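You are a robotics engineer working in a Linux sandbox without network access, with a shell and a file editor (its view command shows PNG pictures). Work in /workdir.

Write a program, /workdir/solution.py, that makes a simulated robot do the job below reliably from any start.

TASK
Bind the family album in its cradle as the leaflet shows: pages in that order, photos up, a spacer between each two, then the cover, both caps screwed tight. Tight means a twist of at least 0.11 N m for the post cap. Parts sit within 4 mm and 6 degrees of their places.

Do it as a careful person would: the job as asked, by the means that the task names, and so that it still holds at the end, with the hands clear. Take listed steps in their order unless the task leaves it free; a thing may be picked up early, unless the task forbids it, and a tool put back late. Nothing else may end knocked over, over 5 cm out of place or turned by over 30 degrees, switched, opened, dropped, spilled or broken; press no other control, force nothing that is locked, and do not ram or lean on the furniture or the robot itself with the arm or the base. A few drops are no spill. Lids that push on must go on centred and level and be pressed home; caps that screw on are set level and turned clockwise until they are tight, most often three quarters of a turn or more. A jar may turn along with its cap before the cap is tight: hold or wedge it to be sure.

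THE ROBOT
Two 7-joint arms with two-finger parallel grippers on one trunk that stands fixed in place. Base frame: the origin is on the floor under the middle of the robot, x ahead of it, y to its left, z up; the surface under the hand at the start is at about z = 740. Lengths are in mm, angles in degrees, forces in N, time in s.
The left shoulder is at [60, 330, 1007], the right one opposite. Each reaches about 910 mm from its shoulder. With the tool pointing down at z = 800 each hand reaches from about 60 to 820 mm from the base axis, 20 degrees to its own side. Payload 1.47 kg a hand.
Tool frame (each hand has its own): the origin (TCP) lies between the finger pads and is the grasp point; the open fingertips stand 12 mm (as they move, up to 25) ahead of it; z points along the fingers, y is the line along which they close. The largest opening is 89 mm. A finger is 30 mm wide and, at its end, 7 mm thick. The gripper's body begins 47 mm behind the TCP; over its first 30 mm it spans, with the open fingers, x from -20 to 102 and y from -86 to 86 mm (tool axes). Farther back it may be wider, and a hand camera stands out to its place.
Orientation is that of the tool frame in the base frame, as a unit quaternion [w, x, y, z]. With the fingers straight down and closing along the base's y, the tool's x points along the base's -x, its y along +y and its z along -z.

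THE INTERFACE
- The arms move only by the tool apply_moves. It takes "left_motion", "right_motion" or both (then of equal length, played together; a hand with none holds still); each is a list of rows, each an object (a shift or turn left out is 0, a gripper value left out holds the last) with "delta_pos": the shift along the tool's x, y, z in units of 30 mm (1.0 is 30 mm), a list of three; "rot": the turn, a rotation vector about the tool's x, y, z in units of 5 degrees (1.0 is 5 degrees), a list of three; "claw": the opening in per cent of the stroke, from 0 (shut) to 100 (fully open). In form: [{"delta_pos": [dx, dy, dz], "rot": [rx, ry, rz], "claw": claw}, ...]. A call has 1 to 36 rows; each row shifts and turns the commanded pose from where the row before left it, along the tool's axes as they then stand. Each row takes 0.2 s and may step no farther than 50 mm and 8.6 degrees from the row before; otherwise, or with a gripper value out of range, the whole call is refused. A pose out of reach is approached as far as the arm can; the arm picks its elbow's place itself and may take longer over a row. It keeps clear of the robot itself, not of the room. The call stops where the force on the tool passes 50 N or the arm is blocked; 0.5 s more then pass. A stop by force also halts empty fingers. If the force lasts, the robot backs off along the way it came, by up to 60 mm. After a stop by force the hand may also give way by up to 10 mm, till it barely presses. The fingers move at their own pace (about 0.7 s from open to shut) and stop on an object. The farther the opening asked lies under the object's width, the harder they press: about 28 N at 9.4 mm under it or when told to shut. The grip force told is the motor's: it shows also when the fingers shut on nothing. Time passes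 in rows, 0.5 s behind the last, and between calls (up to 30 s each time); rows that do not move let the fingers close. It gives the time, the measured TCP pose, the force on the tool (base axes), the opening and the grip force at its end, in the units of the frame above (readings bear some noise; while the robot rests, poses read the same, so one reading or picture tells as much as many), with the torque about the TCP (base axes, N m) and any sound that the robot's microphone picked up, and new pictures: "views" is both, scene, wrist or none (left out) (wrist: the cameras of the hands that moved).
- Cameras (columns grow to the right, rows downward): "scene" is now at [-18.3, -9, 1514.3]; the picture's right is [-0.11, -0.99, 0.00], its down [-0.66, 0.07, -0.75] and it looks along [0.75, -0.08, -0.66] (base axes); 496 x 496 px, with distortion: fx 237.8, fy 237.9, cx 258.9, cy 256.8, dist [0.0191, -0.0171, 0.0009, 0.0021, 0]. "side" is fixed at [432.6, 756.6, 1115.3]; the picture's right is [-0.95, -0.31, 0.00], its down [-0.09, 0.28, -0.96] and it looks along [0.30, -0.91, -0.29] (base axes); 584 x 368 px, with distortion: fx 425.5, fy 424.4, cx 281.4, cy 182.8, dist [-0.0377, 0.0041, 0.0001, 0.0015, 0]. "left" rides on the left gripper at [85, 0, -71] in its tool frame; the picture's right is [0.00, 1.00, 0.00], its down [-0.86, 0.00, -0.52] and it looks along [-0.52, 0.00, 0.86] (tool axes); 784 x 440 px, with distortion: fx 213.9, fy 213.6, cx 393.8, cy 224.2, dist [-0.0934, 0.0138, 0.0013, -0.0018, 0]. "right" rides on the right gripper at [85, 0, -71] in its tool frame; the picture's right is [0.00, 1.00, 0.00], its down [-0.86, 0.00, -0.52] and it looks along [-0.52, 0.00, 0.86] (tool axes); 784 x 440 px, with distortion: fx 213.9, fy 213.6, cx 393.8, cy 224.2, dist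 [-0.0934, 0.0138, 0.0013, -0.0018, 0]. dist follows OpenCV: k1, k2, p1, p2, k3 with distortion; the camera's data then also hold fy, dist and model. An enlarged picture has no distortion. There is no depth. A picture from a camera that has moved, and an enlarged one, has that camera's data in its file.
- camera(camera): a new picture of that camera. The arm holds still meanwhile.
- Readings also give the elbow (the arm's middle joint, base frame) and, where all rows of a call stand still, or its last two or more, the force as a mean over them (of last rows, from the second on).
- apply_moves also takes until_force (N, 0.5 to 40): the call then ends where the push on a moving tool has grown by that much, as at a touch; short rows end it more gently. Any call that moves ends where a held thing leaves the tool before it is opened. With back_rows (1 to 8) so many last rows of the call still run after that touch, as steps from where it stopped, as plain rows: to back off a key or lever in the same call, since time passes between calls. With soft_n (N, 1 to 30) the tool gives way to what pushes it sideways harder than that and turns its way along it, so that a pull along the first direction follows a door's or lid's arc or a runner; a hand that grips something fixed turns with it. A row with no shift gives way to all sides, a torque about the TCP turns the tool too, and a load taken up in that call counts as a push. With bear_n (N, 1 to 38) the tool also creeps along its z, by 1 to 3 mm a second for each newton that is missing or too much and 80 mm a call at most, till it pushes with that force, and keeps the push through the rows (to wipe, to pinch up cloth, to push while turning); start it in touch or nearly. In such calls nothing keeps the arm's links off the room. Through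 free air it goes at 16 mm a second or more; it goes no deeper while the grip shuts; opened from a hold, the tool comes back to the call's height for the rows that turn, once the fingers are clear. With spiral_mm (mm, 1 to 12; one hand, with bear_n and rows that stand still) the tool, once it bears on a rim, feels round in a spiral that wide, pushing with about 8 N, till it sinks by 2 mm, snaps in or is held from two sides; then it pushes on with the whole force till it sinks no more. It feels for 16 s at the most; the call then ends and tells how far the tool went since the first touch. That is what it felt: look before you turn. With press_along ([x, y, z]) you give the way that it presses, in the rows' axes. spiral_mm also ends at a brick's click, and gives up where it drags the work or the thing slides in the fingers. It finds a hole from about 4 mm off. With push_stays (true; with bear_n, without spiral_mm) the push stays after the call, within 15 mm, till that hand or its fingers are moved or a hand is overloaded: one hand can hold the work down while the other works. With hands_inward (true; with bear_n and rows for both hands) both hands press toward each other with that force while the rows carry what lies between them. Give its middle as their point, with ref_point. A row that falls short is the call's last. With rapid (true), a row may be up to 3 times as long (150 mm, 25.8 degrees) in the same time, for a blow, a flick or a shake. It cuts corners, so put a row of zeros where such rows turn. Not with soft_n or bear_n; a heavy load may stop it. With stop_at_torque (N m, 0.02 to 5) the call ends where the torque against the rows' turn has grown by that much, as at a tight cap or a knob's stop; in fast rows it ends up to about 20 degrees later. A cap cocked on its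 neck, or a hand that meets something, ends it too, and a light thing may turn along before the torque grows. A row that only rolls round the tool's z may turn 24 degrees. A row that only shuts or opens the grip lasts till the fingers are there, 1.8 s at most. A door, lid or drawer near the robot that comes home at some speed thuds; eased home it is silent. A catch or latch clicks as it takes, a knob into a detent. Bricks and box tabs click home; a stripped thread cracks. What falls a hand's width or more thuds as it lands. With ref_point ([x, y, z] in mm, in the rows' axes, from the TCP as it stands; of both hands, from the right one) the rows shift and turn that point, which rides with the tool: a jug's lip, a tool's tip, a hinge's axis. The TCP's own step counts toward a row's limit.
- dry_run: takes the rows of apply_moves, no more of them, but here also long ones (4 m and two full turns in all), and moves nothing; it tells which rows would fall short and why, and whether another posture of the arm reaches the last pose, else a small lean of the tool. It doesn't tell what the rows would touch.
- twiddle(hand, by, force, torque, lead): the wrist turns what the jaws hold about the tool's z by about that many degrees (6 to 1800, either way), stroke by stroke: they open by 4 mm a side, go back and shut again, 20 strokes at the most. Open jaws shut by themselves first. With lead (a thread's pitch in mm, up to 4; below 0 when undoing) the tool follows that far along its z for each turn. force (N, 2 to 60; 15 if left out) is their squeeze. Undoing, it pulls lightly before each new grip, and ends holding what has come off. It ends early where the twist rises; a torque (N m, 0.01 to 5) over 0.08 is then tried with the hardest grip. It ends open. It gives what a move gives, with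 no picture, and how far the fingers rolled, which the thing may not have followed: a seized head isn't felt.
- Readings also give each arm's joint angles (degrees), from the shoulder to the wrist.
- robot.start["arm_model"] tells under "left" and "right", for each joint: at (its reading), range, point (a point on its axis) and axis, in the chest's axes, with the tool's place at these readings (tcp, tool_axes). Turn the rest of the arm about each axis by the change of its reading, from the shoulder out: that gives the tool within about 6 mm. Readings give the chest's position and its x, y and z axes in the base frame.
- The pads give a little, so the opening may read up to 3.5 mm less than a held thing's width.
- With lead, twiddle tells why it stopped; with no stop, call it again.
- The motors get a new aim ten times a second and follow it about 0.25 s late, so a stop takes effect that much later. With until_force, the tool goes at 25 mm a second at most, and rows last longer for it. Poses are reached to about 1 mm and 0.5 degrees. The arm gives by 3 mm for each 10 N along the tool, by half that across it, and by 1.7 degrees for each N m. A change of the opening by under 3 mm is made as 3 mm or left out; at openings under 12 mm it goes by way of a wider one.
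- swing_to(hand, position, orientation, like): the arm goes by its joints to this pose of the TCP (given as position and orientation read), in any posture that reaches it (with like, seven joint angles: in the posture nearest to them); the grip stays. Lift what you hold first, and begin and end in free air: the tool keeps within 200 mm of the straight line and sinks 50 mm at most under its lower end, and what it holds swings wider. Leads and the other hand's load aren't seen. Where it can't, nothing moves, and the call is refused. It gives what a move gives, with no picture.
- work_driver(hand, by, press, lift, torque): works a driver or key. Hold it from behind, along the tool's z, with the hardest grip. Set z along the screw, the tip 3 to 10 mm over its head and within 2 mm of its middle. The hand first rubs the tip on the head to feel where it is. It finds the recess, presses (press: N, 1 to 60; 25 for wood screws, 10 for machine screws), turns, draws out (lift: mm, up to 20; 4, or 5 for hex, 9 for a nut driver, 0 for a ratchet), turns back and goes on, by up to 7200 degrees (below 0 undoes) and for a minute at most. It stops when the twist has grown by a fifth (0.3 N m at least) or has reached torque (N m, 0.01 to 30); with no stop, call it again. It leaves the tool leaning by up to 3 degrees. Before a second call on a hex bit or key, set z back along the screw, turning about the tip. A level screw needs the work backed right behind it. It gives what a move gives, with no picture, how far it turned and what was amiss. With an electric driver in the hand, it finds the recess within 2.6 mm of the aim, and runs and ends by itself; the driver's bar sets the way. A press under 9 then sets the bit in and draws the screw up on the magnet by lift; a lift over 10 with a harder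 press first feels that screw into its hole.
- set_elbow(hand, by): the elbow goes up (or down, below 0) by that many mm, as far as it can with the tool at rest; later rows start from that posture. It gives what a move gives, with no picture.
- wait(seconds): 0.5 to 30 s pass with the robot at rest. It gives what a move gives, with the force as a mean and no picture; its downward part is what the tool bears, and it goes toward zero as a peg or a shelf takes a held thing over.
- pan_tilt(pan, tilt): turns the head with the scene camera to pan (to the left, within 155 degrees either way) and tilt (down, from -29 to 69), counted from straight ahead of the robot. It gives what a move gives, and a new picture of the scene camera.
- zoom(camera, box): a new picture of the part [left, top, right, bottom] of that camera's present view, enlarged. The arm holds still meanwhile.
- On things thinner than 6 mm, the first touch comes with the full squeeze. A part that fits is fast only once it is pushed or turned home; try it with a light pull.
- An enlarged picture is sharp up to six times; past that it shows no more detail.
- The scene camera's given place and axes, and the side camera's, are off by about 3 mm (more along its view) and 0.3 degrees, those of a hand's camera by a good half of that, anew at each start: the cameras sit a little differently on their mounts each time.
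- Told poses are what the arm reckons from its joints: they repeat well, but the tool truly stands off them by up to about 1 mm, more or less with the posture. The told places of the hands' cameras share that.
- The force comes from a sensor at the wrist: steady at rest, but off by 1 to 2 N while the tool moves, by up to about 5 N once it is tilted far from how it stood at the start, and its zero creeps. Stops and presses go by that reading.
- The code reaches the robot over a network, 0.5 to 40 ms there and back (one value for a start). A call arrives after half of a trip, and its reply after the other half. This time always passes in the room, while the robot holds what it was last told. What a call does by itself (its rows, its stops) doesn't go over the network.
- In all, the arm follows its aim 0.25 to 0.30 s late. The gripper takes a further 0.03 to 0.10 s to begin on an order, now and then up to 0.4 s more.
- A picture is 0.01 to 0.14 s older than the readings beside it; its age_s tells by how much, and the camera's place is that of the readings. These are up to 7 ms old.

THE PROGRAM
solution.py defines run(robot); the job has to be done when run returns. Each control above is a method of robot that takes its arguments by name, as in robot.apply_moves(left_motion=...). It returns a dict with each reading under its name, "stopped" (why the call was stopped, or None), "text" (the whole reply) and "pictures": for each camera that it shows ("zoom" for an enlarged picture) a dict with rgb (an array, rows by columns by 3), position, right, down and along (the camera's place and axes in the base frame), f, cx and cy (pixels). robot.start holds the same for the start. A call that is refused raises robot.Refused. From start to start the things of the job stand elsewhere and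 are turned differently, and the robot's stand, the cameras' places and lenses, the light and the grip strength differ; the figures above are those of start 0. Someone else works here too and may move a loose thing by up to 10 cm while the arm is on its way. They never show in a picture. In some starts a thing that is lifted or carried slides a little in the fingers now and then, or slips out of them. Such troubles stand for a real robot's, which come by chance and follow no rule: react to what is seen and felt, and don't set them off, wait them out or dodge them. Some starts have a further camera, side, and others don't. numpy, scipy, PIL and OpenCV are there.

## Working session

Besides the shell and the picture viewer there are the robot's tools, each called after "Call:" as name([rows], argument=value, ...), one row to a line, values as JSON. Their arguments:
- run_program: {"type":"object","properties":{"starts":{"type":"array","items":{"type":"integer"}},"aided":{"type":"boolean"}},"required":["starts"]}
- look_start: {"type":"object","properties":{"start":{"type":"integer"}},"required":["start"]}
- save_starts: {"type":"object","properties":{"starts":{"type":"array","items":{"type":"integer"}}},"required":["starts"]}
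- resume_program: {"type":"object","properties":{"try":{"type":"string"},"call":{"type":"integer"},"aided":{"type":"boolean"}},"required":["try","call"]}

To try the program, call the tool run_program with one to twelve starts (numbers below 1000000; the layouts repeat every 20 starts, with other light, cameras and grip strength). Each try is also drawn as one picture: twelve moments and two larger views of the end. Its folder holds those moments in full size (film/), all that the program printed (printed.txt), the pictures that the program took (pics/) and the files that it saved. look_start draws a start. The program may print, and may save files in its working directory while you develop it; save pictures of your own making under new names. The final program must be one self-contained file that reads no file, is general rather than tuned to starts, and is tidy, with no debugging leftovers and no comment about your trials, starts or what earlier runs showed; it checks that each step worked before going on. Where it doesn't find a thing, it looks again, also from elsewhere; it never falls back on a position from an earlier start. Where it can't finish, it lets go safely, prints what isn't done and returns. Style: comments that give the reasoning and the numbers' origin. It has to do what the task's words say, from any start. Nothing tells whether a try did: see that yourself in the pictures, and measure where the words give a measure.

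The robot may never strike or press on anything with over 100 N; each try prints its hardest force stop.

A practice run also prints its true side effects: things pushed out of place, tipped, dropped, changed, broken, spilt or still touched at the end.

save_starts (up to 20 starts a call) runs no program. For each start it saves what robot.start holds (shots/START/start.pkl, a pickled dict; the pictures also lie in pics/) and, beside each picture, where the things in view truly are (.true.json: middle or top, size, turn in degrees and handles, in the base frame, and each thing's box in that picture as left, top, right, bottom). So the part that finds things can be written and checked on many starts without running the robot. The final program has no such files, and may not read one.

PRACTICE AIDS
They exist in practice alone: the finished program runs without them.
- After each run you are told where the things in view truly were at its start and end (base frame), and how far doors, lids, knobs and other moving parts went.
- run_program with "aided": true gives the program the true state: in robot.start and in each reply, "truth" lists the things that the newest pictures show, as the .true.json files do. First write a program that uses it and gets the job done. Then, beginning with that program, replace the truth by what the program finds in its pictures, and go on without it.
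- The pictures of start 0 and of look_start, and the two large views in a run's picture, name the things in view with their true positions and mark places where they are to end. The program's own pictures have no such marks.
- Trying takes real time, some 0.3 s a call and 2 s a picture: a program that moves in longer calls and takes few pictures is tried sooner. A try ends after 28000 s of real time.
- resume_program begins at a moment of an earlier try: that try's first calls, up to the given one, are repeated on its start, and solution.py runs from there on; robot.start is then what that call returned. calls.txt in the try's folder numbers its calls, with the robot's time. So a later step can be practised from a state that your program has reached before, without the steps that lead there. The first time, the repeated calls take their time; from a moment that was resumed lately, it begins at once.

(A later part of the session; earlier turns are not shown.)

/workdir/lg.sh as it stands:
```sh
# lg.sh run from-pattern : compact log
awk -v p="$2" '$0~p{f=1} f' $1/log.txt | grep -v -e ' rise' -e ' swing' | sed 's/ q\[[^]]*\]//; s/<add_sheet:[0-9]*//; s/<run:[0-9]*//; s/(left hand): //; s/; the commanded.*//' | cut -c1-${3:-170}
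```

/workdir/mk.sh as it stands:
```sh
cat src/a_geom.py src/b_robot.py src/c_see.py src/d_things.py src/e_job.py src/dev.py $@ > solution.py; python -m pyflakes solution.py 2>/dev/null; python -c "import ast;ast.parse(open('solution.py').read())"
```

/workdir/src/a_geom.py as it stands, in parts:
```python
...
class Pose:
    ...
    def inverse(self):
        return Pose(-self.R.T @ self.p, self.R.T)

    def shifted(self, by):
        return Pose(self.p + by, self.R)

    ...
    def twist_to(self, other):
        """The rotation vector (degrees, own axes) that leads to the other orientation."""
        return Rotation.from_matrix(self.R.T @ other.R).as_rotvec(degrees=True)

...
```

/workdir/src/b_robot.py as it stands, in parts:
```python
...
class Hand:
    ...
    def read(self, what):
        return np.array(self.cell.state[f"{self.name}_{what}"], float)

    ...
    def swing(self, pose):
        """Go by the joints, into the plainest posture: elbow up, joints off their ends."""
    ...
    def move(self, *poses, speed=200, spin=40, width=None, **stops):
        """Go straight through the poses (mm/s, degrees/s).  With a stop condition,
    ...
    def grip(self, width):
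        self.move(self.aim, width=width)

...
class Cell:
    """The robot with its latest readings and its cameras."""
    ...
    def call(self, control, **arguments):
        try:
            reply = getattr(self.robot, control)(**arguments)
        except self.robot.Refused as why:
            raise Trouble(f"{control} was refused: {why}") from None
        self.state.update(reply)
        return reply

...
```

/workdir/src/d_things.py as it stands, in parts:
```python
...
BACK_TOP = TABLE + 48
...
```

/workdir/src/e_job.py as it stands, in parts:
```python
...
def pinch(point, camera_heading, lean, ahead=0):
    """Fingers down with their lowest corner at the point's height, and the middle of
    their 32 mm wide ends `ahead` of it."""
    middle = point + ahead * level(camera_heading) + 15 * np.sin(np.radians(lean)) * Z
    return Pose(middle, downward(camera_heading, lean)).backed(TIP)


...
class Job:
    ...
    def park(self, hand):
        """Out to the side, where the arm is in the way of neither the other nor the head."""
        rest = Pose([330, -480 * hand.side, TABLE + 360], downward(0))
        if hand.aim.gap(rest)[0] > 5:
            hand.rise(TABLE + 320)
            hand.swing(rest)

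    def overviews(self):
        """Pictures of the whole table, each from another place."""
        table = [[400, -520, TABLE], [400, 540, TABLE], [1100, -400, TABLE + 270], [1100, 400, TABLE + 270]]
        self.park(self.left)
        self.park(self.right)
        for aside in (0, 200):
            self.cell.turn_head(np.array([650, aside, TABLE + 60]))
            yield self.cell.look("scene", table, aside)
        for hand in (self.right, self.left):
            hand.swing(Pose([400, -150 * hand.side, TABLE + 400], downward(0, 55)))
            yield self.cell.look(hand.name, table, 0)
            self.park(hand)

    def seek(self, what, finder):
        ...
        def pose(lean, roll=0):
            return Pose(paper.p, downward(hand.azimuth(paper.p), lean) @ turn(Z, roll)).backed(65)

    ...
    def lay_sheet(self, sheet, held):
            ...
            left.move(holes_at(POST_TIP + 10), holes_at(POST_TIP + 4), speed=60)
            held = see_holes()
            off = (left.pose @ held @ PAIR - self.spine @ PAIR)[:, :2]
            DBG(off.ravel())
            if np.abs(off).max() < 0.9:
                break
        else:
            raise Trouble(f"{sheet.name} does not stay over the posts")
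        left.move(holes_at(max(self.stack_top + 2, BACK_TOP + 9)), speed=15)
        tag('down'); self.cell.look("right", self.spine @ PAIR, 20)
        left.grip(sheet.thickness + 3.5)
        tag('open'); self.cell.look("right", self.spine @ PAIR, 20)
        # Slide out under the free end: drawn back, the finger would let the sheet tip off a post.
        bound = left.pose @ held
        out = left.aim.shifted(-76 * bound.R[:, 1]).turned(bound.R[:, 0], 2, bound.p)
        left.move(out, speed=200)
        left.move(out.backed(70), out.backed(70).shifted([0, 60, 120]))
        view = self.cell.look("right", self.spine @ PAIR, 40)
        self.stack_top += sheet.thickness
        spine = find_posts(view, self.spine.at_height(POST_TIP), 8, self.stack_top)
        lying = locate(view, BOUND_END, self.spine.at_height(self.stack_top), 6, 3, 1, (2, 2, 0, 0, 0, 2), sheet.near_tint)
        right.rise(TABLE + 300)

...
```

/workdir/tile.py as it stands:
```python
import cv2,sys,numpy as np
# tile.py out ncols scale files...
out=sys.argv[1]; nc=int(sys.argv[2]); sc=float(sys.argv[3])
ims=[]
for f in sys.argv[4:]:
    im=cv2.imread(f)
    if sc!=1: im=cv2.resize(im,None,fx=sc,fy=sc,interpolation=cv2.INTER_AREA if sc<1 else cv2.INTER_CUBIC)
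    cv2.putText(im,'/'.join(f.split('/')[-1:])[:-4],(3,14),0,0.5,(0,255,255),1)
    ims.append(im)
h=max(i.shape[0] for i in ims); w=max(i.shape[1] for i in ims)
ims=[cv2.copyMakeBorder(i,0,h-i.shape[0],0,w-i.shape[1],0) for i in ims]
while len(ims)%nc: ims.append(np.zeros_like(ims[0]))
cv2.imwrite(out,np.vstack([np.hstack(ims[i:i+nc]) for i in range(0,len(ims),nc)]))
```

```bash
cd /workdir; tail -22 runs/020_start0/log.txt | cut -c1-230; grep -e '#' runs/020_start0/log.txt | grep -e find_posts -e 'lay_sheet' -e 'see_strip' -e 'add_spacer' | cut -c1-150
```

```text
   #60 lay_sheet: [-0.25 -0.14 -0.25  0.15]
239 t341 l lay_sheet:863<add_sheet:881 p[658.1, -75.7, 824.4] q[47, 51, -4, 100, -143, 66, -96] F[-0.8, 0.7, 2.7] T[0.29, 0.23, -0.05] w2.0 g24   
241 t342 l lay_sheet:865<add_sheet:881 p[658.1, -75.4, 823.3] q[47, 51, -4, 100, -143, 66, -95] F[-0.5, 0.3, 1.1] T[0.06, 0.2, -0.01] w6.4 g0   
243 t343 l lay_sheet:870<add_sheet:881 p[659.8, -151.7, 829.7] q[49, 58, -1, 86, -137, 63, -107] F[-0.3, 1.0, 1.0] T[0.05, 0.15, -0.13] w6.0 g0   
244 t345 l lay_sheet:871<add_sheet:881 p[590.8, -77.8, 947.4] q[52, 27, -3, 117, -137, 63, -105] F[-0.4, 0.7, 0.9] T[0.04, 0.12, -0.09] w6.4 g0   
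   #63 find_posts: 0.45 0.89 p[710.3   40.59 813.96] r[0.  0.  0.3]
   #63 locate: lay_sheet 0.53 0.96 p[710.28  40.98 805.  ] r[0.  0.  0.9] moved p[-0.6  -0.57  0.  ] r[0.  0.  0.2]
246 t347 r rise:249<lay_sheet:876 p[678.4, 20.4, 1040.2] q[2, 29, 35, 84, -24, 42, 14] F[0.7, 0.1, -0.3] T[0.0, 0.07, -0.01] w88.8 g0   
247 t348 r rise:249<park:678 p[677.9, 19.7, 1059.8] q[2, 28, 36, 82, -23, 45, 13] F[0.4, 0.5, -0.2] T[-0.06, 0.03, -0.05] w88.8 g0   
248 t350 r swing:202<park:679 p[330.0, -480.5, 1100.3] q[-30, -33, 0, 125, 0, 88, -29] F[-0.2, 0.2, -0.3] T[-0.04, -0.03, 0.0] w88.8 g0 like[-31, -32, 2, 124, 1, 88, -30]  
249 t352 r swing:202<draw_sheet:774 p[683.0, -346.2, 1063.5] q[-8, 20, -3, 80, 28, 72, -105] F[1.2, 0.7, 0.1] T[-0.12, 0.13, 0.0] w88.8 g0 like[-7, 20, -4, 80, 29, 72, -105]  
250 t353 r draw_sheet:775<add_sheet:880 p[732.2, -345.9, 1013.0] q[-8, 32, -2, 71, 29, 69, -105] F[0.8, 0.9, -1.1] T[-0.06, 0.07, -0.01] w17.6 g0   
   #64 draw_sheet: 0.61 1.00 [ 761.46 -316.92  930.89] 0.17
252 t354 r draw_sheet:787<add_sheet:880 p[756.8, -352.2, 968.7] q[-10, 51, -2, 45, 27, 84, -97] F[0.4, 0.8, -0.8] T[-0.07, 0.04, 0.01] w17.6 g0   
253 t356 r draw_sheet:788<add_sheet:880 p[756.7, -352.1, 936.9] q[-9, 50, -1, 51, 27, 79, -100] F[0.5, 1.0, -0.3] T[-0.12, 0.05, 0.0] w17.6 g0   
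254 t357 r draw_sheet:790<add_sheet:880 p[749.0, -350.9, 936.2] q[-9, 47, -1, 56, 27, 77, -101] F[0.6, 1.0, -0.5] T[-0.11, 0.07, 0.01] w7.1 g0   
255 t358 r draw_sheet:791<add_sheet:880 p[749.1, -350.9, 936.3] q[-9, 47, -1, 56, 27, 77, -101] F[0.7, 0.9, -0.3] T[-0.11, 0.06, 0.02] w2.8 g25   
256 t359 r draw_sheet:793<add_sheet:880 p[747.6, -350.9, 969.7] q[-10, 47, -1, 51, 26, 82, -98] F[0.7, 1.1, -1.2] T[-0.14, 0.11, 0.02] w2.8 g25   
257 t362 r draw_sheet:794<add_sheet:880 p[755.1, -252.2, 1064.0] q[-25, 54, 21, 56, 68, 88, -110] F[0.4, 5.1, -1.8] T[0.04, -0.03, -0.05] w2.8 g24   
258 t367 r draw_sheet:796<add_sheet:880 p[478.7, -22.1, 1131.7] q[-39, -25, 67, 105, 12, 63, 28] F[1.2, -1.1, -0.1] T[0.09, 0.22, 0.02] w2.8 g24   
259 t368 l rise:249<park:678 p[590.1, -78.7, 1057.8] q[51, 15, -4, 116, -132, 54, -116] F[-2.1, -0.9, -2.9] T[-0.14, -0.28, 0.21] w6.0 g0   
260 t370 l swing:202<park:679 p[597.7, 177.3, 1050.6] q[32, 11, 9, 120, -93, 82, -124] F[4.2, 6.0, 7.9] T[-0.57, 0.7, -0.2] w6.4 g0 like[-31, -32, 2, 124, 1, 88, -30] stopped (right hand): the held thing left the tool; the command
   #14 find_posts: 0.78 1.00 p[711.68  46.94 815.88] r[ 0.   0.  -0.3]
   #16 lay_sheet: [ 0.08 -0.15  0.08 -0.13]
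   #19 find_posts: 0.43 0.95 p[710.93  43.23 814.04] r[0.  0.  0.9]
   #19 locate: lay_sheet 0.58 0.98 p[710.26  42.55 790.  ] r[0.  0.  0.7] moved p[-1.4 -4.4  0. ] r[0. 0. 1.]
   #22 locate: add_spacer 0.67 0.99 p[722.58 229.88 757.98] r[ 0.   0.  -0.2] moved p[-0.49 -0.29 -0.02] r[ 0.   0.  -0.1]
   #23 find_posts: 0.59 1.00 p[709.92  44.15 814.3 ] r[0.  0.  0.6]
   #24 locate: see_strip 0.51 0.93 p[651.87  70.37 848.5 ] r[-0.  -0.2 -0.1] moved p[ 0.09 -0.91  0.8 ] r[ 0.  -0.2  0.1]
   #25 locate: see_strip 0.50 0.94 p[710.52  44.68 822.24] r[-0.  -0.3  0.4] moved p[ 0.08  0.3  -0.16] r[ 0.  -0.2  0. ]
   #25 add_spacer: [0.6  0.67 0.6  0.39]
   #25 add_spacer: True [-0.16  0.04  1.43]
   #26 find_posts: 0.62 1.00 p[710.04  44.57 814.47] r[0.  0.  0.7]
   #26 locate: add_spacer 0.72 1.00 p[709.73  44.33 793.93] r[0.  0.  0.2] moved p[-0.19  0.19  0.93] r[ 0.   0.  -0.4]
   #29 find_posts: 0.70 1.00 p[710.91  43.16 815.03] r[0.  0.  0.6]
   #31 lay_sheet: [-0.02 -0.24 -0.02 -0.29]
   #34 find_posts: 0.45 1.00 p[710.84  42.   812.27] r[0.  0.  0.7]
   #34 locate: lay_sheet 0.84 0.96 p[710.52  41.85 795.  ] r[0.  0.  0.9] moved p[-0.4 -1.3  0. ] r[0.  0.  0.3]
   #36 locate: add_spacer 0.68 1.00 p[722.86 175.   758.05] r[ 0.   0.  -0.1] moved p[ 0.02 -0.21  0.05] r[ 0.   0.  -0.1]
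   #37 find_posts: 0.63 1.00 p[710.    43.52 814.11] r[0.  0.  0.6]
   #38 locate: see_strip 0.46 0.94 p[650.84  67.61 848.94] r[-0.1  0.2  0.3] moved p[-0.26  0.53  0.25] r[ 0.  -0.1 -0.4]
   #39 locate: see_strip 0.50 0.95 p[710.41  43.93 822.81] r[-0.3 -0.4  0.7] moved p[ 0.09  0.34 -0.14] r[ 0.  -0.2  0. ]
   #39 add_spacer: [0.42 0.35 0.41 0.48]
   #39 add_spacer: False [ 0.72 -0.22  0.9 ]
   #40 find_posts: 0.62 1.00 p[709.87  43.85 814.39] r[0.  0.  0.9]
   #40 locate: add_spacer 0.65 1.00 p[709.69  43.2  798.59] r[0. 0. 1.] moved p[-0.31 -0.31  0.59] r[0.  0.  0.4]
   #43 find_posts: 0.66 1.00 p[711.04  42.64 815.01] r[0.  0.  0.7]
   #45 lay_sheet: [-0.17  0.01 -0.18  0.1 ]
   #48 find_posts: 0.53 1.00 p[710.72  41.59 813.87] r[0.  0.  0.4]
   #48 locate: lay_sheet 0.83 0.96 p[710.17  41.65 800.  ] r[0.  0.  0.9] moved p[-0.88 -0.98  0.  ] r[0.  0.  0.2]
   #50 locate: add_spacer 0.69 1.00 p[722.74 285.68 757.66] r[ 0.  0. -0.] moved p[-0.51  1.61 -0.34] r[ 0.   0.  -0.1]
   #51 find_posts: 0.67 0.97 p[710.19  43.08 814.31] r[0.  0.  0.7]
   #52 locate: see_strip 0.49 0.95 p[651.03  65.8  848.  ] r[ 0.1 -0.   0.4] moved p[-1.31 -0.91 -0.6 ] r[ 0.  -0.  -0.2]
   #53 locate: see_strip 0.45 0.95 p[712.03  44.49 824.  ] r[-0.  -0.4  0.9] moved p[1.05 1.1  0.59] r[-0.  -0.2  0.1]
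   #53 add_spacer: [1.85 1.3  1.84 1.52]
   #54 locate: see_strip 0.53 0.97 p[710.56  42.96 823.7 ] r[-0.   0.3  0.9] moved p[-0.13 -0.13  0.11] r[-0.   0.1  0.1]
   #54 add_spacer: [ 0.37 -0.29  0.37  0.04]
   #54 add_spacer: False [0.14 0.18 0.3 ]
   #55 find_posts: 0.60 1.00 p[709.49  43.14 813.72] r[0.  0.  0.7]
   #55 locate: add_spacer 0.76 1.00 p[708.77  42.31 803.15] r[0.  0.  0.9] moved p[-1.43 -0.75  0.15] r[0.  0.  0.2]
   #58 find_posts: 0.68 1.00 p[710.87  41.56 815.65] r[0.  0.  0.7]
   #60 lay_sheet: [-0.25 -0.14 -0.25  0.15]
   #63 find_posts: 0.45 0.89 p[710.3   40.59 813.96] r[0.  0.  0.3]
   #63 locate: lay_sheet 0.53 0.96 p[710.28  40.98 805.  ] r[0.  0.  0.9] moved p[-0.6  -0.57  0.  ] r[0.  0.  0.2]
```

```bash
cd /workdir; python - <<'E'
s=open('src/e_job.py').read()
s=s.replace('''        self.park(hand)
        hand.swing(lookout.shifted([-50, 0, 50]))''','''        self.park(self.left)
        self.park(hand)
        hand.swing(lookout.shifted([-50, 0, 50]))''')
s=s.replace("max(self.stack_top + 2, BACK_TOP + 9)","max(self.stack_top + 3.5, BACK_TOP + 9)").replace("left.move(out, speed=200)","left.move(out, speed=100)")
open('src/e_job.py','w').write(s)
E
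sh mk.sh
```

```text
(no output)
```

Call:
run_program(starts=[0,2,8], aided=true)

```text
start 0: the program crashed; ended at 661 s after 431 calls; force stops 0; side effects: album cap is still touched; picture: runs/021_start0/film.png
truly, at the start (base frame, mm): album page middle [642.0, -303.0, 840.0], turned -7.0 degrees; spacer strip middle [722.0, 285.0, 756.0], turned -90.0 degrees; album page middle [725.0, -312.0, 840.0], turned -7.0 degrees; spacer strip middle [722.0, 230.0, 756.0], turned -90.0 degrees; album page middle [600.0, -298.0, 840.0], turned -7.0 degrees; spacer strip middle [722.0, 175.0, 756.0], turned -90.0 degrees; album page middle [685.0, -307.0, 840.0], turned -7.0 degrees; album cover middle [761.0, -316.0, 840.0], turned 173.0 degrees; post cap middle [621.0, 265.0, 750.0], turned 124.0 degrees; post cap middle [632.0, 195.0, 750.0], turned 90.0 degrees; page rack middle [678.0, -307.0, 758.0], turned -97.0 degrees; album back middle [710.0, -30.0, 800.0], turned -90.0 degrees; binding cradle middle [710.0, -30.0, 765.0], turned -90.0 degrees; binding tray middle [700.0, 230.0, 747.0], turned -90.0 degrees
truly, at the end (base frame, mm): album page middle [709.0, -31.0, 790.0], turned -90.0 degrees; spacer strip middle [709.0, 48.0, 801.0], turned -90.0 degrees; album page middle [709.0, -30.0, 795.0], turned -90.0 degrees; spacer strip middle [709.0, 48.0, 791.0], turned -90.0 degrees; album page middle [709.0, -31.0, 800.0], turned -90.0 degrees; spacer strip middle [709.0, 48.0, 796.0], turned -89.0 degrees; album page middle [709.0, -30.0, 804.0], turned -90.0 degrees; album cover middle [709.0, -30.0, 806.0], turned -90.0 degrees; post cap middle [669.0, 48.0, 815.0], turned 110.0 degrees; post cap middle [749.0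, 49.0, 813.0], turned 42.0 degrees; album back middle [710.0, -30.0, 800.0], turned -90.0 degrees; binding cradle middle [710.0, -30.0, 765.0], turned -90.0 degrees; binding tray middle [700.0, 230.0, 747.0], turned -90.0 degrees; album leaflet middle [1003.0, -6.0, 873.0], turned -107.0 degrees; page rack middle [678.0, -307.0, 758.0], turned -96.0 degrees
Traceback (most recent call last):
  File "solution.py", line 1094, in run
    job.add_cap(0)
    ~~~~~~~~~~~^^^
  File "solution.py", line 1056, in add_cap
    self.tighten(cap.p, facing, lean)
    ~~~~~~~~~~~~^^^^^^^^^^^^^^^^^^^^^
  File "solution.py", line 1075, in tighten
    tight = hand.move(*stroke(half, -half)[1:], spin=43, stop_at_torque=0.16)
  File "solution.py", line 229, in move
    self.arrive(part[-1][1], stopped)
    ~~~~~~~~~~~^^^^^^^^^^^^^^^^^^^^^^
  File "solution.py", line 236, in arrive
    raise Trouble(f"the {self.name} hand did not get to {goal.p.round()}: "
<run_path>.Trouble: the left hand did not get to [672.  38. 836.]: 4 mm and 1 degrees short

start 2: the program crashed; ended at 167 s after 124 calls; force stops 0; side effects: album page blue is still touched; picture: runs/021_start2/film.png
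truly, at the start (base frame, mm): album page middle [430.0, -271.0, 840.0], turned -9.0 degrees; spacer strip middle [522.0, 335.0, 756.0], turned -90.0 degrees; album page middle [513.0, -285.0, 840.0], turned -9.0 degrees; spacer strip middle [522.0, 280.0, 756.0], turned -90.0 degrees; album page middle [389.0, -264.0, 840.0], turned -9.0 degrees; spacer strip middle [522.0, 225.0, 756.0], turned -90.0 degrees; album page middle [473.0, -278.0, 840.0], turned -9.0 degrees; album cover middle [548.0, -291.0, 840.0], turned 170.0 degrees; post cap middle [432.0, 315.0, 750.0], turned 90.0 degrees; post cap middle [432.0, 245.0, 750.0], turned 90.0 degrees; album back middle [510.0, 20.0, 800.0], turned -90.0 degrees; binding cradle middle [510.0, 20.0, 765.0], turned -90.0 degrees; page rack middle [466.0, -277.0, 758.0], turned -99.0 degrees; binding tray middle [500.0, 280.0, 747.0], turned -90.0 degrees; album leaflet middle [790.0, 53.0, 873.0], turned -106.0 degrees
truly, at the end (base frame, mm): album page middle [510.0, 14.0, 791.0], turned -89.0 degrees; spacer strip middle [522.0, 335.0, 756.0], turned -90.0 degrees; album page middle [510.0, 15.0, 833.0], turned -90.0 degrees; spacer strip middle [522.0, 280.0, 756.0], turned -90.0 degrees; album page middle [389.0, -264.0, 840.0], turned -9.0 degrees; spacer strip middle [510.0, 94.0, 792.0], turned -89.0 degrees; album page middle [473.0, -278.0, 840.0], turned -9.0 degrees; album cover middle [548.0, -291.0, 840.0], turned -6.0 degrees; post cap middle [432.0, 315.0, 750.0], turned 90.0 degrees; post cap middle [432.0, 245.0, 750.0], turned 90.0 degrees; album back middle [510.0, 15.0, 800.0], turned -89.0 degrees; binding cradle middle [510.0, 20.0, 765.0], turned -90.0 degrees; page rack middle [466.0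, -277.0, 758.0], turned -99.0 degrees; binding tray middle [500.0, 280.0, 747.0], turned -90.0 degrees; album leaflet middle [790.0, 53.0, 873.0], turned -106.0 degrees
Traceback (most recent call last):
  File "solution.py", line 1091, in run
    job.add_sheet()
    ~~~~~~~~~~~~~^^
  File "solution.py", line 882, in add_sheet
    self.lay_sheet(sheet, held)
    ~~~~~~~~~~~~~~^^^^^^^^^^^^^
  File "solution.py", line 863, in lay_sheet
    raise Trouble(f"{sheet.name} does not stay over the posts")
<run_path>.Trouble: page 2 does not stay over the posts

start 8: the program crashed; ended at 151 s after 103 calls; force stops 0; side effects: album page blue is still touched; picture: runs/021_start8/film.png
truly, at the start (base frame, mm): album page middle [579.0, -292.0, 840.0], turned 25.0 degrees; spacer strip middle [710.0, 329.0, 756.0], turned -99.0 degrees; album page middle [656.0, -257.0, 840.0], turned 25.0 degrees; spacer strip middle [701.0, 275.0, 756.0], turned -99.0 degrees; album page middle [541.0, -310.0, 840.0], turned 25.0 degrees; spacer strip middle [692.0, 220.0, 756.0], turned -99.0 degrees; album page middle [619.0, -274.0, 840.0], turned 25.0 degrees; album cover middle [688.0, -242.0, 840.0], turned -156.0 degrees; post cap middle [618.0, 323.0, 750.0], turned 81.0 degrees; post cap middle [607.0, 254.0, 750.0], turned 81.0 degrees; album back middle [660.0, 20.0, 800.0], turned -90.0 degrees; binding cradle middle [660.0, 20.0, 765.0], turned -90.0 degrees; binding tray middle [679.0, 278.0, 747.0], turned -99.0 degrees; page rack middle [612.0, -277.0, 758.0], turned -65.0 degrees
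truly, at the end (base frame, mm): album page middle [660.0, 13.0, 791.0], turned -89.0 degrees; spacer strip middle [710.0, 329.0, 756.0], turned -99.0 degrees; album page middle [634.0, -246.0, 1051.0], turned 92.0 degrees; spacer strip middle [660.0, 91.0, 792.0], turned -89.0 degrees; album page middle [541.0, -310.0, 840.0], turned 25.0 degrees; spacer strip middle [692.0, 220.0, 756.0], turned -99.0 degrees; album page middle [619.0, -274.0, 840.0], turned 25.0 degrees; album cover middle [688.0, -242.0, 840.0], turned 31.0 degrees; post cap middle [618.0, 323.0, 750.0], turned 81.0 degrees; post cap middle [607.0, 254.0, 750.0], turned 81.0 degrees; page rack middle [612.0, -277.0, 758.0], turned -65.0 degrees; album back middle [660.0, 14.0, 800.0], turned -89.0 degrees; binding cradle middle [660.0, 20.0, 765.0], turned -90.0 degrees
Traceback (most recent call last):
  File "solution.py", line 1091, in run
    job.add_sheet()
    ~~~~~~~~~~~~~^^
  File "solution.py", line 881, in add_sheet
    held = self.pass_sheet(sheet, self.draw_sheet(sheet))
                                  ~~~~~~~~~~~~~~~^^^^^^^
  File "solution.py", line 797, in draw_sheet
    hand.move(*[pose.shifted((CARRY_HEIGHT - lowest(pose, grip)) * Z) for pose in path])
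    ~~~~~~~~~^^^^^^^^^^^^^^^^^^^^^^^^^^^^^^^^^^^^^^^^^^^^^^^^^^^^^^^^^^^^^^^^^^^^^^^^^^^
  File "solution.py", line 229, in move
    self.arrive(part[-1][1], stopped)
    ~~~~~~~~~~~^^^^^^^^^^^^^^^^^^^^^^
  File "solution.py", line 236, in arrive
    raise Trouble(f"the {self.name} hand did not get to {goal.p.round()}: "
<run_path>.Trouble: the right hand did not get to [ 488.  -20. 1129.]: 223 mm and 89 degrees short
```

```bash
cd /workdir; sh lg.sh runs/021_start0 'square_up' 160 | grep -v 'tighten:107[123]' | head -120
```

```text
292 t418 r square_up:892 p[675.6, -55.9, 912.7] F[0.6, 0.2, 0.1] T[-0.02, 0.08, -0.03] w88.8 g0   
   #75 locate: square_up 0.85 1.00 p[711.66 -42.87 808.  ] r[  0.    0.  -89.3] moved p[1.3  2.06 0.  ] r[0. 0. 1.]
   #75 square_up: p[ -1.21 -12.39   0.  ] r[0.  0.  0.8]
294 t421 r square_up:908 p[710.6, -156.7, 846.9] F[-0.5, 0.3, 0.4] T[-0.06, -0.08, 0.0] w69.6 g0   
295 t423 r square_up:909 p[710.0, -156.3, 811.6] F[0.0, 0.0, 0.4] T[-0.02, 0.01, 0.0] w69.6 g0   
296 t425 r square_up:911 p[710.8, -136.6, 812.8] F[-0.4, -1.3, 0.4] T[-0.07, 0.0, 0.07] w70.0 g0   
297 t427 r square_up:912 p[710.8, -144.0, 852.6] F[-0.2, 0.5, 0.0] T[-0.09, -0.02, 0.01] w69.6 g0   
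299 t431 r square_up:892 p[677.8, -58.1, 913.4] F[0.5, 0.6, 0.0] T[-0.07, 0.08, -0.05] w88.8 g0   
   #76 locate: square_up 0.83 1.00 p[712.02 -31.56 808.  ] r[ -0.   -0.  -90.2] moved p[-11.31   0.49   0.  ] r[ 0.   0.  -0.9]
   #76 square_up: p[ 0.29 -1.07  0.  ] r[ 0.  0. -0.]
304 t439 l find_part:939<add_cap:1024 p[663.4, 240.0, 909.9] F[-0.1, 0.3, 0.9] T[-0.01, 0.06, -0.02] w88.8 g0   
   #77 find_part: 0.91 1.00 p[632.72 195.14 756.  ] r[0. 0. 0.]
   #77 locate: add_cap 0.59 0.69 p[699.86 232.69 755.  ] r[0.  0.  2.6] moved p[-0.14 -2.31  0.  ] r[0.  0.  2.6]
306 t440 l add_cap:1032 p[623.7, 196.0, 815.8] F[-0.3, 0.8, 0.7] T[-0.11, 0.0, -0.03] w34.0 g0   
   #78 locate: add_cap 0.88 1.00 p[632.55 194.35 756.  ] r[0. 0. 0.] moved p[-0.18 -0.79  0.  ] r[0. 0. 0.]
308 t441 l pick:950<add_cap:1036 p[633.0, 194.0, 789.7] F[0.2, 0.3, 1.2] T[-0.05, 0.09, -0.01] w34.4 g0   
309 t442 l pick:951<add_cap:1036 p[632.8, 193.9, 775.8] F[-0.4, 0.4, 1.1] T[-0.06, 0.0, -0.02] w34.0 g0   
310 t444 l pick:953<add_cap:1036 p[632.7, 193.9, 775.7] F[-0.4, 0.4, 1.1] T[-0.05, -0.01, 0.0] w20.0 g28   
311 t445 l pick:956<add_cap:1036 p[632.7, 194.3, 800.8] F[-0.4, 0.1, 0.7] T[-0.02, -0.01, -0.01] w20.0 g28   
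313 t447 l add_cap:1042 p[706.2, 64.8, 870.7] F[-0.2, 0.6, 1.1] T[-0.08, -0.01, -0.01] w20.0 g28   
   #79 find_posts: 0.84 1.00 p[710.52  46.91 815.  ] r[ 0.   0.  -0.2]
   #80 locate: add_cap 0.60 0.94 p[704.34  66.09 846.85] r[  0.2   0.1 -22.3] moved p[-2.04  0.34 -4.16] r[0. 0. 0.]
316 t449 l add_cap:1050 p[751.9, 44.9, 852.6] F[-0.6, 0.7, 1.2] T[-0.07, -0.02, -0.01] w20.0 g28   
318 t451 l add_cap:1052 p[752.1, 44.8, 845.9] F[-0.3, 0.3, 1.0] T[-0.03, -0.03, -0.01] w20.0 g28  stopped in row 5 the force on the tool changed by as much as w
   #81 add_cap: True [750.19  46.13 811.05] [750.52  46.77 815.  ]
320 t452 l tighten:1070<add_cap:1056 p[752.1, 45.8, 845.9] F[-0.5, 0.7, 0.6] T[-0.1, -0.06, -0.02] w28.0 g0   
323 t457 l tighten:1075<add_cap:1056 p[750.8, 46.6, 838.5] F[-1.8, 0.8, 1.2] T[-0.03, 0.0, -0.01] w19.6 g28   
   #82 tighten: 0 False -45.00 0.01
324 t458 l tighten:1070<add_cap:1056 p[750.8, 46.6, 838.5] F[-0.5, 0.6, 0.6] T[-0.06, -0.06, 0.01] w28.0 g0   
327 t466 l tighten:1075<add_cap:1056 p[750.8, 46.3, 838.8] F[-1.5, 0.6, 1.1] T[-0.06, -0.02, 0.01] w19.6 g28   
   #82 tighten: 1 False -45.00 0.03
328 t466 l tighten:1070<add_cap:1056 p[750.9, 46.2, 838.8] F[-0.2, 0.5, 0.7] T[-0.04, -0.02, 0.0] w27.6 g0   
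331 t474 l tighten:1075<add_cap:1056 p[750.9, 46.4, 838.5] F[0.0, -0.1, 1.1] T[0.0, 0.04, -0.03] w19.6 g28   
   #82 tighten: 2 False -45.00 -0.01
332 t474 l tighten:1070<add_cap:1056 p[751.0, 46.4, 838.5] F[-0.1, 0.4, 0.9] T[-0.02, 0.0, 0.01] w27.6 g0   
335 t482 l tighten:1075<add_cap:1056 p[751.0, 46.3, 838.8] F[-1.4, 0.3, 1.1] T[0.01, 0.0, -0.02] w19.6 g28   
   #82 tighten: 3 False -45.00 0.00
336 t483 l tighten:1070<add_cap:1056 p[751.0, 46.3, 838.8] F[-0.1, 0.1, 1.0] T[0.03, -0.01, 0.0] w27.6 g0   
339 t490 l tighten:1075<add_cap:1056 p[750.8, 46.6, 838.9] F[-1.0, 0.5, 1.8] T[0.02, 0.06, -0.01] w19.6 g28   
   #82 tighten: 4 False -45.00 -0.02
340 t491 l tighten:1070<add_cap:1056 p[750.8, 46.6, 838.9] F[-0.1, 0.3, 1.3] T[0.01, 0.01, 0.01] w27.6 g0   
343 t498 l tighten:1075<add_cap:1056 p[751.1, 46.2, 838.6] F[-1.9, 0.7, 0.7] T[-0.05, -0.05, 0.01] w19.6 g28   
   #82 tighten: 5 False -45.00 0.03
344 t499 l tighten:1070<add_cap:1056 p[751.1, 46.2, 838.6] F[-0.4, 0.5, 0.8] T[-0.05, -0.04, 0.01] w27.6 g0   
347 t506 l tighten:1075<add_cap:1056 p[751.0, 46.1, 838.8] F[-1.4, 0.4, 0.8] T[-0.04, -0.06, 0.02] w19.6 g28   
   #82 tighten: 6 False -45.00 0.03
348 t507 l tighten:1070<add_cap:1056 p[751.1, 46.1, 838.8] F[-0.2, 0.3, 0.5] T[-0.02, -0.03, 0.0] w27.6 g0   
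351 t514 l tighten:1075<add_cap:1056 p[751.0, 45.8, 839.1] F[-1.2, 0.3, 0.7] T[-0.03, -0.1, 0.03] w19.2 g28   
   #82 tighten: 7 False -45.00 0.03
352 t515 l tighten:1070<add_cap:1056 p[751.0, 45.7, 839.1] F[-0.1, 0.4, 0.8] T[-0.03, 0.0, 0.0] w27.6 g0   
355 t522 l tighten:1075<add_cap:1056 p[751.4, 46.1, 838.4] F[-2.2, 0.6, 0.7] T[-0.08, 0.0, -0.01] w19.2 g28   
   #82 tighten: 8 False -45.00 0.01
356 t523 l tighten:1070<add_cap:1056 p[751.7, 46.2, 839.1] F[0.1, 0.7, 0.5] T[-0.08, 0.01, -0.01] w27.6 g0   
359 t530 l tighten:1075<add_cap:1056 p[751.2, 46.1, 838.5] F[-2.5, 1.2, 1.2] T[-0.07, -0.03, -0.03] w19.2 g28   
   #82 tighten: 9 False -45.00 -0.02
360 t531 l tighten:1070<add_cap:1056 p[751.6, 46.4, 838.9] F[-0.5, 0.6, 0.6] T[-0.07, -0.06, 0.01] w27.6 g0   
363 t538 l tighten:1075<add_cap:1056 p[751.5, 45.8, 838.5] F[-1.5, 1.1, 0.6] T[-0.09, 0.03, -0.03] w19.2 g27   
   #82 tighten: 10 False -45.00 -0.03
364 t539 l tighten:1070<add_cap:1056 p[752.0, 46.1, 839.0] F[0.1, 0.7, 0.9] T[-0.07, 0.01, -0.01] w27.6 g0   
367 t546 l tighten:1075<add_cap:1056 p[751.6, 45.3, 838.9] F[-0.7, 0.1, 0.5] T[-0.07, 0.05, -0.02] w19.2 g28   
   #82 tighten: 11 False -45.00 -0.01
368 t547 l tighten:1070<add_cap:1056 p[752.0, 45.8, 839.1] F[0.1, 0.6, 0.8] T[-0.04, 0.03, -0.01] w27.6 g0   
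371 t554 l tighten:1075<add_cap:1056 p[751.5, 45.7, 838.9] F[-1.5, 0.9, 0.6] T[-0.12, 0.06, -0.04] w19.2 g28   
   #82 tighten: 12 False -45.00 -0.04
372 t555 l tighten:1070<add_cap:1056 p[752.5, 45.6, 838.9] F[0.3, 0.5, 0.9] T[-0.03, 0.04, -0.02] w27.6 g0   
375 t562 l tighten:1075<add_cap:1056 p[751.8, 45.1, 839.0] F[-1.3, 0.5, 0.8] T[-0.08, 0.04, -0.04] w19.2 g27   
   #82 tighten: 13 False -45.00 -0.02
376 t563 l tighten:1070<add_cap:1056 p[752.6, 45.8, 838.8] F[0.0, 0.3, 0.6] T[-0.03, 0.02, -0.01] w27.6 g0   
379 t570 l tighten:1075<add_cap:1056 p[752.0, 45.6, 838.9] F[-1.8, 0.0, 0.9] T[-0.02, 0.04, -0.03] w19.2 g28   
   #82 tighten: 14 False -45.00 -0.03
380 t571 l tighten:1070<add_cap:1056 p[752.9, 45.6, 839.0] F[0.5, 0.7, 0.6] T[-0.08, 0.08, -0.03] w27.6 g0   
383 t579 l tighten:1075<add_cap:1056 p[751.9, 45.4, 838.8] F[-2.6, 0.0, 0.9] T[0.0, -0.01, 0.06] w19.2 g28   
   #82 tighten: 15 False -45.00 0.06
384 t580 l tighten:1070<add_cap:1056 p[752.9, 45.6, 838.6] F[0.5, 0.4, 0.7] T[-0.03, 0.09, -0.03] w27.6 g0   
387 t586 l tighten:1075<add_cap:1056 p[752.8, 46.0, 839.4] F[-1.4, 1.6, 1.0] T[-0.06, 0.08, -0.12] w19.2 g27  stopped in row 5 the torque grew by the amount ask
   #82 tighten: 16 True 18.49 -0.14
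388 t587 l tighten:1082<add_cap:1056 p[752.5, 45.0, 839.2] F[0.0, 0.7, 0.9] T[-0.09, 0.04, -0.03] w27.6 g0   
389 t588 l add_cap:1057 p[752.6, 45.9, 878.9] F[-0.3, 0.4, 0.1] T[-0.05, -0.02, -0.01] w27.6 g0   
392 t591 l find_part:939<add_cap:1024 p[662.9, 238.3, 909.4] F[-0.4, -0.3, 1.1] T[0.04, 0.03, 0.0] w88.3 g0   
   #84 find_part: 0.90 1.00 p[621.73 265.03 756.  ] r[0. 0. 0.]
   #84 locate: add_cap 0.56 0.62 p[702.22 231.69 755.  ] r[ 0.  0. -0.] moved p[ 2.22 -3.31  0.  ] r[ 0.  0. -0.]
394 t594 l add_cap:1032 p[619.9, 264.9, 811.4] F[0.3, 0.1, 0.9] T[-0.02, 0.04, 0.0] w33.6 g0   
   #85 locate: add_cap 0.88 0.94 p[621.3  265.01 756.  ] r[0. 0. 0.] moved p[-0.43 -0.02  0.  ] r[0. 0. 0.]
396 t595 l pick:950<add_cap:1036 p[629.2, 265.3, 785.6] F[0.2, 0.1, 0.4] T[-0.02, 0.04, 0.0] w33.6 g0   
397 t596 l pick:951<add_cap:1036 p[629.4, 264.9, 771.4] F[0.3, 0.2, 0.9] T[-0.03, 0.05, 0.01] w33.6 g0   
398 t597 l pick:953<add_cap:1036 p[629.4, 264.9, 771.3] F[0.2, 0.2, 0.9] T[-0.03, 0.05, 0.01] w20.0 g28   
399 t598 l pick:956<add_cap:1036 p[629.4, 265.3, 796.0] F[0.1, 0.0, 0.5] T[0.01, 0.01, 0.0] w20.0 g28   
401 t601 l add_cap:1042 p[633.1, 64.4, 865.5] F[0.3, -0.1, 0.7] T[0.0, 0.05, 0.0] w20.0 g28   
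   #86 find_posts: 0.82 1.00 p[711.16  45.88 815.  ] r[ 0.   0.  -0.2]
   #87 locate: add_cap 0.77 0.97 p[623.21  68.87 847.74] r[ -0.2  -0.1 -24.7] moved p[-2.8  -0.03 -2.43] r[0. 0. 0.]
404 t603 l add_cap:1050 p[681.5, 41.7, 846.0] F[0.0, 0.3, 0.3] T[-0.06, -0.01, 0.01] w20.0 g27   
406 t605 l add_cap:1052 p[681.3, 41.6, 841.4] F[0.5, 0.4, 1.1] T[-0.08, 0.09, 0.0] w20.0 g28  stopped in row 4 the force on the tool changed by as much as was a
   #88 add_cap: True [671.38  46.11 812.66] [671.16  46.02 815.  ]
408 t606 l tighten:1070<add_cap:1056 p[681.2, 41.6, 841.4] F[0.6, 0.4, 0.7] T[-0.06, 0.09, 0.01] w28.0 g0   
411 t613 l tighten:1075<add_cap:1056 p[672.0, 38.2, 836.1] F[0.6, 0.2, 0.8] T[-0.04, 0.11, 0.0] w19.2 g28   
   #89 tighten: 0 False -60.00 0.00
412 t614 l tighten:1070<add_cap:1056 p[672.1, 38.2, 836.0] F[0.6, 0.1, 0.7] T[-0.02, 0.1, 0.0] w28.8 g0   
415 t622 l tighten:1075<add_cap:1056 p[671.2, 38.8, 835.0] F[0.0, -0.3, 0.7] T[-0.03, -0.06, -0.01] w19.6 g27   
   #89 tighten: 1 False -60.00 -0.02
416 t623 l tighten:1070<add_cap:1056 p[671.2, 38.8, 835.1] F[-0.5, 0.4, 0.5] T[-0.06, -0.07, 0.0] w28.0 g0   
419 t632 l tighten:1075<add_cap:1056 p[670.5, 39.2, 835.5] F[1.1, 0.5, 0.4] T[-0.07, 0.03, -0.02] w19.6 g28   
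   #89 tighten: 2 False -60.00 -0.03
420 t632 l tighten:1070<add_cap:1056 p[670.4, 39.2, 835.5] F[0.3, 0.5, 0.3] T[-0.08, 0.06, 0.0] w28.0 g0   
423 t641 l tighten:1075<add_cap:1056 p[670.5, 39.9, 835.9] F[3.5, 0.7, 0.4] T[-0.08, -0.12, -0.01] w19.6 g28   
   #89 tighten: 3 False -60.00 -0.03
424 t642 l tighten:1070<add_cap:1056 p[669.6, 39.9, 836.0] F[0.0, 0.7, 0.4] T[-0.1, 0.0, 0.01] w27.6 g0   
427 t651 l tighten:1075<add_cap:1056 p[669.9, 40.9, 836.0] F[2.7, 1.8, 1.0] T[-0.04, -0.13, -0.02] w19.2 g28   
   #89 tighten: 4 False -60.00 -0.04
428 t652 l tighten:1070<add_cap:1056 p[668.8, 39.9, 835.9] F[-0.1, 0.6, 0.4] T[-0.08, 0.0, -0.01] w27.6 g0   
431 t661 l tighten:1075<add_cap:1056 p[669.3, 41.3, 835.1] F[3.6, 1.1, 0.4] T[-0.02, 0.08, 0.0] w19.2 g28   
```

```bash
cd /workdir; tail -26 runs/021_start2/log.txt | cut -c1-190; echo; tail -12 runs/021_start8/log.txt | cut -c1-220
```

```text
108 t151 l pass_sheet:819<add_sheet:881 p[460.2, -21.6, 1074.2] q[52, 2, 12, 138, -117, 84, -36] F[0.4, 2.5, 0.2] T[-0.13, -0.04, -0.04] w2.0 g22   
109 t152 r pass_sheet:822<add_sheet:881 p[487.8, -20.1, 1128.8] q[26, 12, 11, 75, -2, 93, 37] F[-0.4, 0.0, 0.2] T[0.01, -0.05, 0.01] w30.0 g0   
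110 t155 r pass_sheet:823<add_sheet:881 p[448.7, -189.1, 1139.1] q[16, -11, 3, 100, 1, 91, 19] F[-0.3, 0.2, 0.6] T[-0.04, -0.04, 0.01] w30.0 g0   
111 t158 l lay_sheet:848<add_sheet:882 p[458.7, -56.9, 1010.2] q[51, 5, 11, 139, -124, 70, -112] F[-0.1, -0.3, -0.3] T[-0.03, 0.0, 0.03] w2.0 g22   
112 t159 l lay_sheet:849<add_sheet:882 p[459.0, -56.6, 860.1] q[57, 30, 7, 135, -128, 86, -96] F[-0.3, -0.4, -0.4] T[-0.03, -0.01, 0.05] w2.0 g22   
113 t162 r lay_sheet:851<add_sheet:882 p[483.9, 64.4, 920.4] q[29, 9, 14, 128, -7, 12, 5] F[-0.8, 0.2, 0.0] T[-0.03, -0.09, -0.04] w88.9 g0   
   #29 find_posts: 0.77 1.00 p[508.71  93.79 815.09] r[0.  0.  0.5]
115 t163 l lay_sheet:853<add_sheet:882 p[456.1, -23.2, 851.5] q[56, 29, 6, 140, -130, 87, -92] F[-0.3, 0.1, -0.1] T[-0.01, 0.03, -0.01] w2.0 g22   
   #30 locate: see_holes 0.94 0.98 p[508.47  94.12 834.77] r[-8.9 -0.1  0.2] moved p[-0.87  0.26  1.1 ] r[-0. -0. -0.]
   #30 see_holes: 1.00 p[-0.84  0.25  1.65] r[-0. -0. -0.]
117 t164 l lay_sheet:856<add_sheet:882 p[457.5, -24.5, 837.2] q[56, 32, 6, 139, -131, 88, -90] F[-0.1, -0.1, 0.1] T[-0.03, 0.04, 0.02] w2.0 g22   
   #31 locate: see_holes 0.92 0.98 p[509.74  92.8  821.04] r[-8.8  0.   0.2] moved p[-0.01 -0.16 -0.02] r[ 0. -0. -0.]
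   #31 see_holes: 1.00 p[-0.06 -0.21  0.37] r[ 0. -0. -0.]
   #31 lay_sheet: [ 0.98 -0.79  0.98 -1.15]
119 t165 l lay_sheet:856<add_sheet:882 p[457.4, -24.2, 836.5] q[56, 32, 6, 139, -131, 88, -90] F[-0.2, -0.1, -0.2] T[-0.02, 0.01, 0.0] w2.0 g22   
   #32 locate: see_holes 0.92 0.98 p[509.7   93.13 820.05] r[-8.9 -0.1  0.2] moved p[-0.04  0.19 -0.66] r[-0.  0.  0.]
   #32 see_holes: 1.00 p[-0.06  0.15 -0.3 ] r[-0. -0.  0.]
   #32 lay_sheet: [ 0.97 -0.44  0.97 -0.83]
121 t166 l lay_sheet:856<add_sheet:882 p[457.4, -24.9, 837.7] q[56, 32, 6, 139, -131, 88, -90] F[-0.1, 0.0, -0.3] T[-0.03, 0.0, -0.01] w2.0 g22   
   #33 locate: see_holes 0.92 0.98 p[509.64  92.73 821.03] r[-8.9 -0.1  0.2] moved p[-0.04  0.36 -0.52] r[ 0.  0. -0.]
   #33 see_holes: 1.00 p[-0.08  0.31 -0.09] r[0. 0. 0.]
   #33 lay_sheet: [ 0.89 -0.86  0.89 -1.23]
123 t167 l lay_sheet:856<add_sheet:882 p[457.4, -24.9, 837.4] q[56, 32, 6, 139, -131, 88, -90] F[-0.1, 0.1, -0.1] T[-0.02, 0.03, -0.03] w2.0 g22   
   #34 locate: see_holes 0.92 0.96 p[509.57  92.8  820.81] r[-8.9 -0.1  0.2] moved p[-0.03  0.12 -0.34] r[-0. -0. -0.]
   #34 see_holes: 0.97 p[-0.08  0.06  0.13] r[-0.  0. -0.]
   #34 lay_sheet: [ 0.8  -0.77  0.8  -1.18]

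92 t133 l rise:249<park:678 p[599.4, 100.5, 1060.6] q[8, 24, 21, 72, -8, 85, 28] F[-0.1, 0.1, 0.5] T[-0.01, 0.0, -0.02] w59.7 g0   
93 t135 l swing:202<park:679 p[329.6, 479.7, 1100.3] q[-30, -32, 1, 124, 0, 88, -30] F[0.1, 0.0, 0.2] T[0.0, 0.03, 0.0] w59.7 g0 like[-31, -32, 2, 124, 1, 88, -30]  
94 t137 r swing:202<draw_sheet:775 p[598.3, -292.8, 1060.5] q[8, 3, -6, 102, 5, 64, -114] F[-0.1, 0.2, -0.2] T[0.0, -0.04, 0.0] w88.8 g0 like[16, 3, -14, 102, 6, 65, -114]  
95 t139 r draw_sheet:776<add_sheet:881 p[648.2, -293.1, 1010.6] q[7, 13, -6, 97, 7, 59, -115] F[-0.1, 0.2, -0.1] T[-0.01, -0.04, -0.01] w18.3 g0   
   #27 draw_sheet: 0.79 1.00 [ 662.32 -253.    929.31] 5.12
97 t140 r draw_sheet:788<add_sheet:881 p[674.3, -274.9, 965.9] q[9, 35, -6, 68, 2, 82, -110] F[-0.3, 0.4, -0.2] T[-0.05, -0.02, 0.02] w18.3 g0   
98 t142 r draw_sheet:789<add_sheet:881 p[672.3, -276.3, 934.0] q[9, 35, -5, 73, 2, 77, -110] F[-0.2, 0.4, -0.3] T[-0.05, -0.01, 0.02] w18.3 g0   
99 t144 r draw_sheet:791<add_sheet:881 p[673.4, -275.2, 934.1] q[9, 35, -5, 73, 1, 77, -110] F[-0.3, 0.4, -0.1] T[-0.06, -0.04, 0.02] w6.9 g0   
100 t145 r draw_sheet:792<add_sheet:881 p[673.4, -275.2, 934.0] q[9, 35, -5, 73, 1, 77, -110] F[-0.2, 0.3, 0.0] T[-0.03, -0.05, 0.02] w2.1 g24   
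101 t146 r draw_sheet:794<add_sheet:881 p[676.4, -274.0, 968.2] q[9, 36, -5, 67, 1, 83, -110] F[-0.2, 0.2, -0.7] T[-0.04, -0.04, 0.01] w2.1 g24   
102 t148 r draw_sheet:795<add_sheet:881 p[688.7, -269.0, 1115.0] q[37, 28, -18, 74, -52, 83, -87] F[0.0, 0.1, -0.5] T[-0.04, 0.0, 0.01] w2.1 g24   
103 t151 r draw_sheet:797<add_sheet:881 p[627.6, -193.2, 1133.7] q[36, 55, -23, 19, -30, 121, -71] F[-0.2, 0.4, -0.4] T[-0.09, 0.0, 0.05] w2.1 g24   
```

```bash
cd /workdir; python tile.py v/a.png 3 0.6 runs/021_start0/07[3-9]*.jpg runs/021_start0/08[0-3]*.jpg runs/021_start0/087*.jpg
cat > src/x3.py <<'E'
def run(robot):
    cell=Cell(robot); h=cell.left
    ax=np.array([670,48,900.])
    h.swing(pinch(ax,-25,0,8))
    p0=h.pose
    for d in (0.004,0.0004):
        p0=h.pose
        cell.call('apply_moves',left_motion=[{'delta_pos':[d,0,0.2*(-1)**i]} for i in range(36)])
        print('tiny',d,(p0.inverse()@h.pose).p)
    def stroke(a,b): return [pinch(ax,-25+w,0,8) for w in np.linspace(a,b,int(abs(b-a)/8)+2)]
    for name in ('plain','torque','grip'):
        h.swing(pinch(ax,-25-60,0,8)); o=[]
        for i in range(5):
            if name=='grip': h.grip(28)
            h.move(*stroke(-60,60),spin=43)
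            if name=='grip': h.grip(15)
            h.move(*stroke(60,-60)[1:],spin=43,**({'stop_at_torque':0.5} if name=='torque' else {}))
            o.append(np.r_[h.pose.p-h.aim.p,h.aim.twist_to(h.pose)])
        print(name); print(np.array(o).T.round(1))
E
sh mk.sh src/x3.py; cat mk.sh
```

```text
cat src/a_geom.py src/b_robot.py src/c_see.py src/d_things.py src/e_job.py src/dev.py $@ > solution.py; python -m pyflakes solution.py 2>/dev/null; python -c "import ast;ast.parse(open('solution.py').read())"
```

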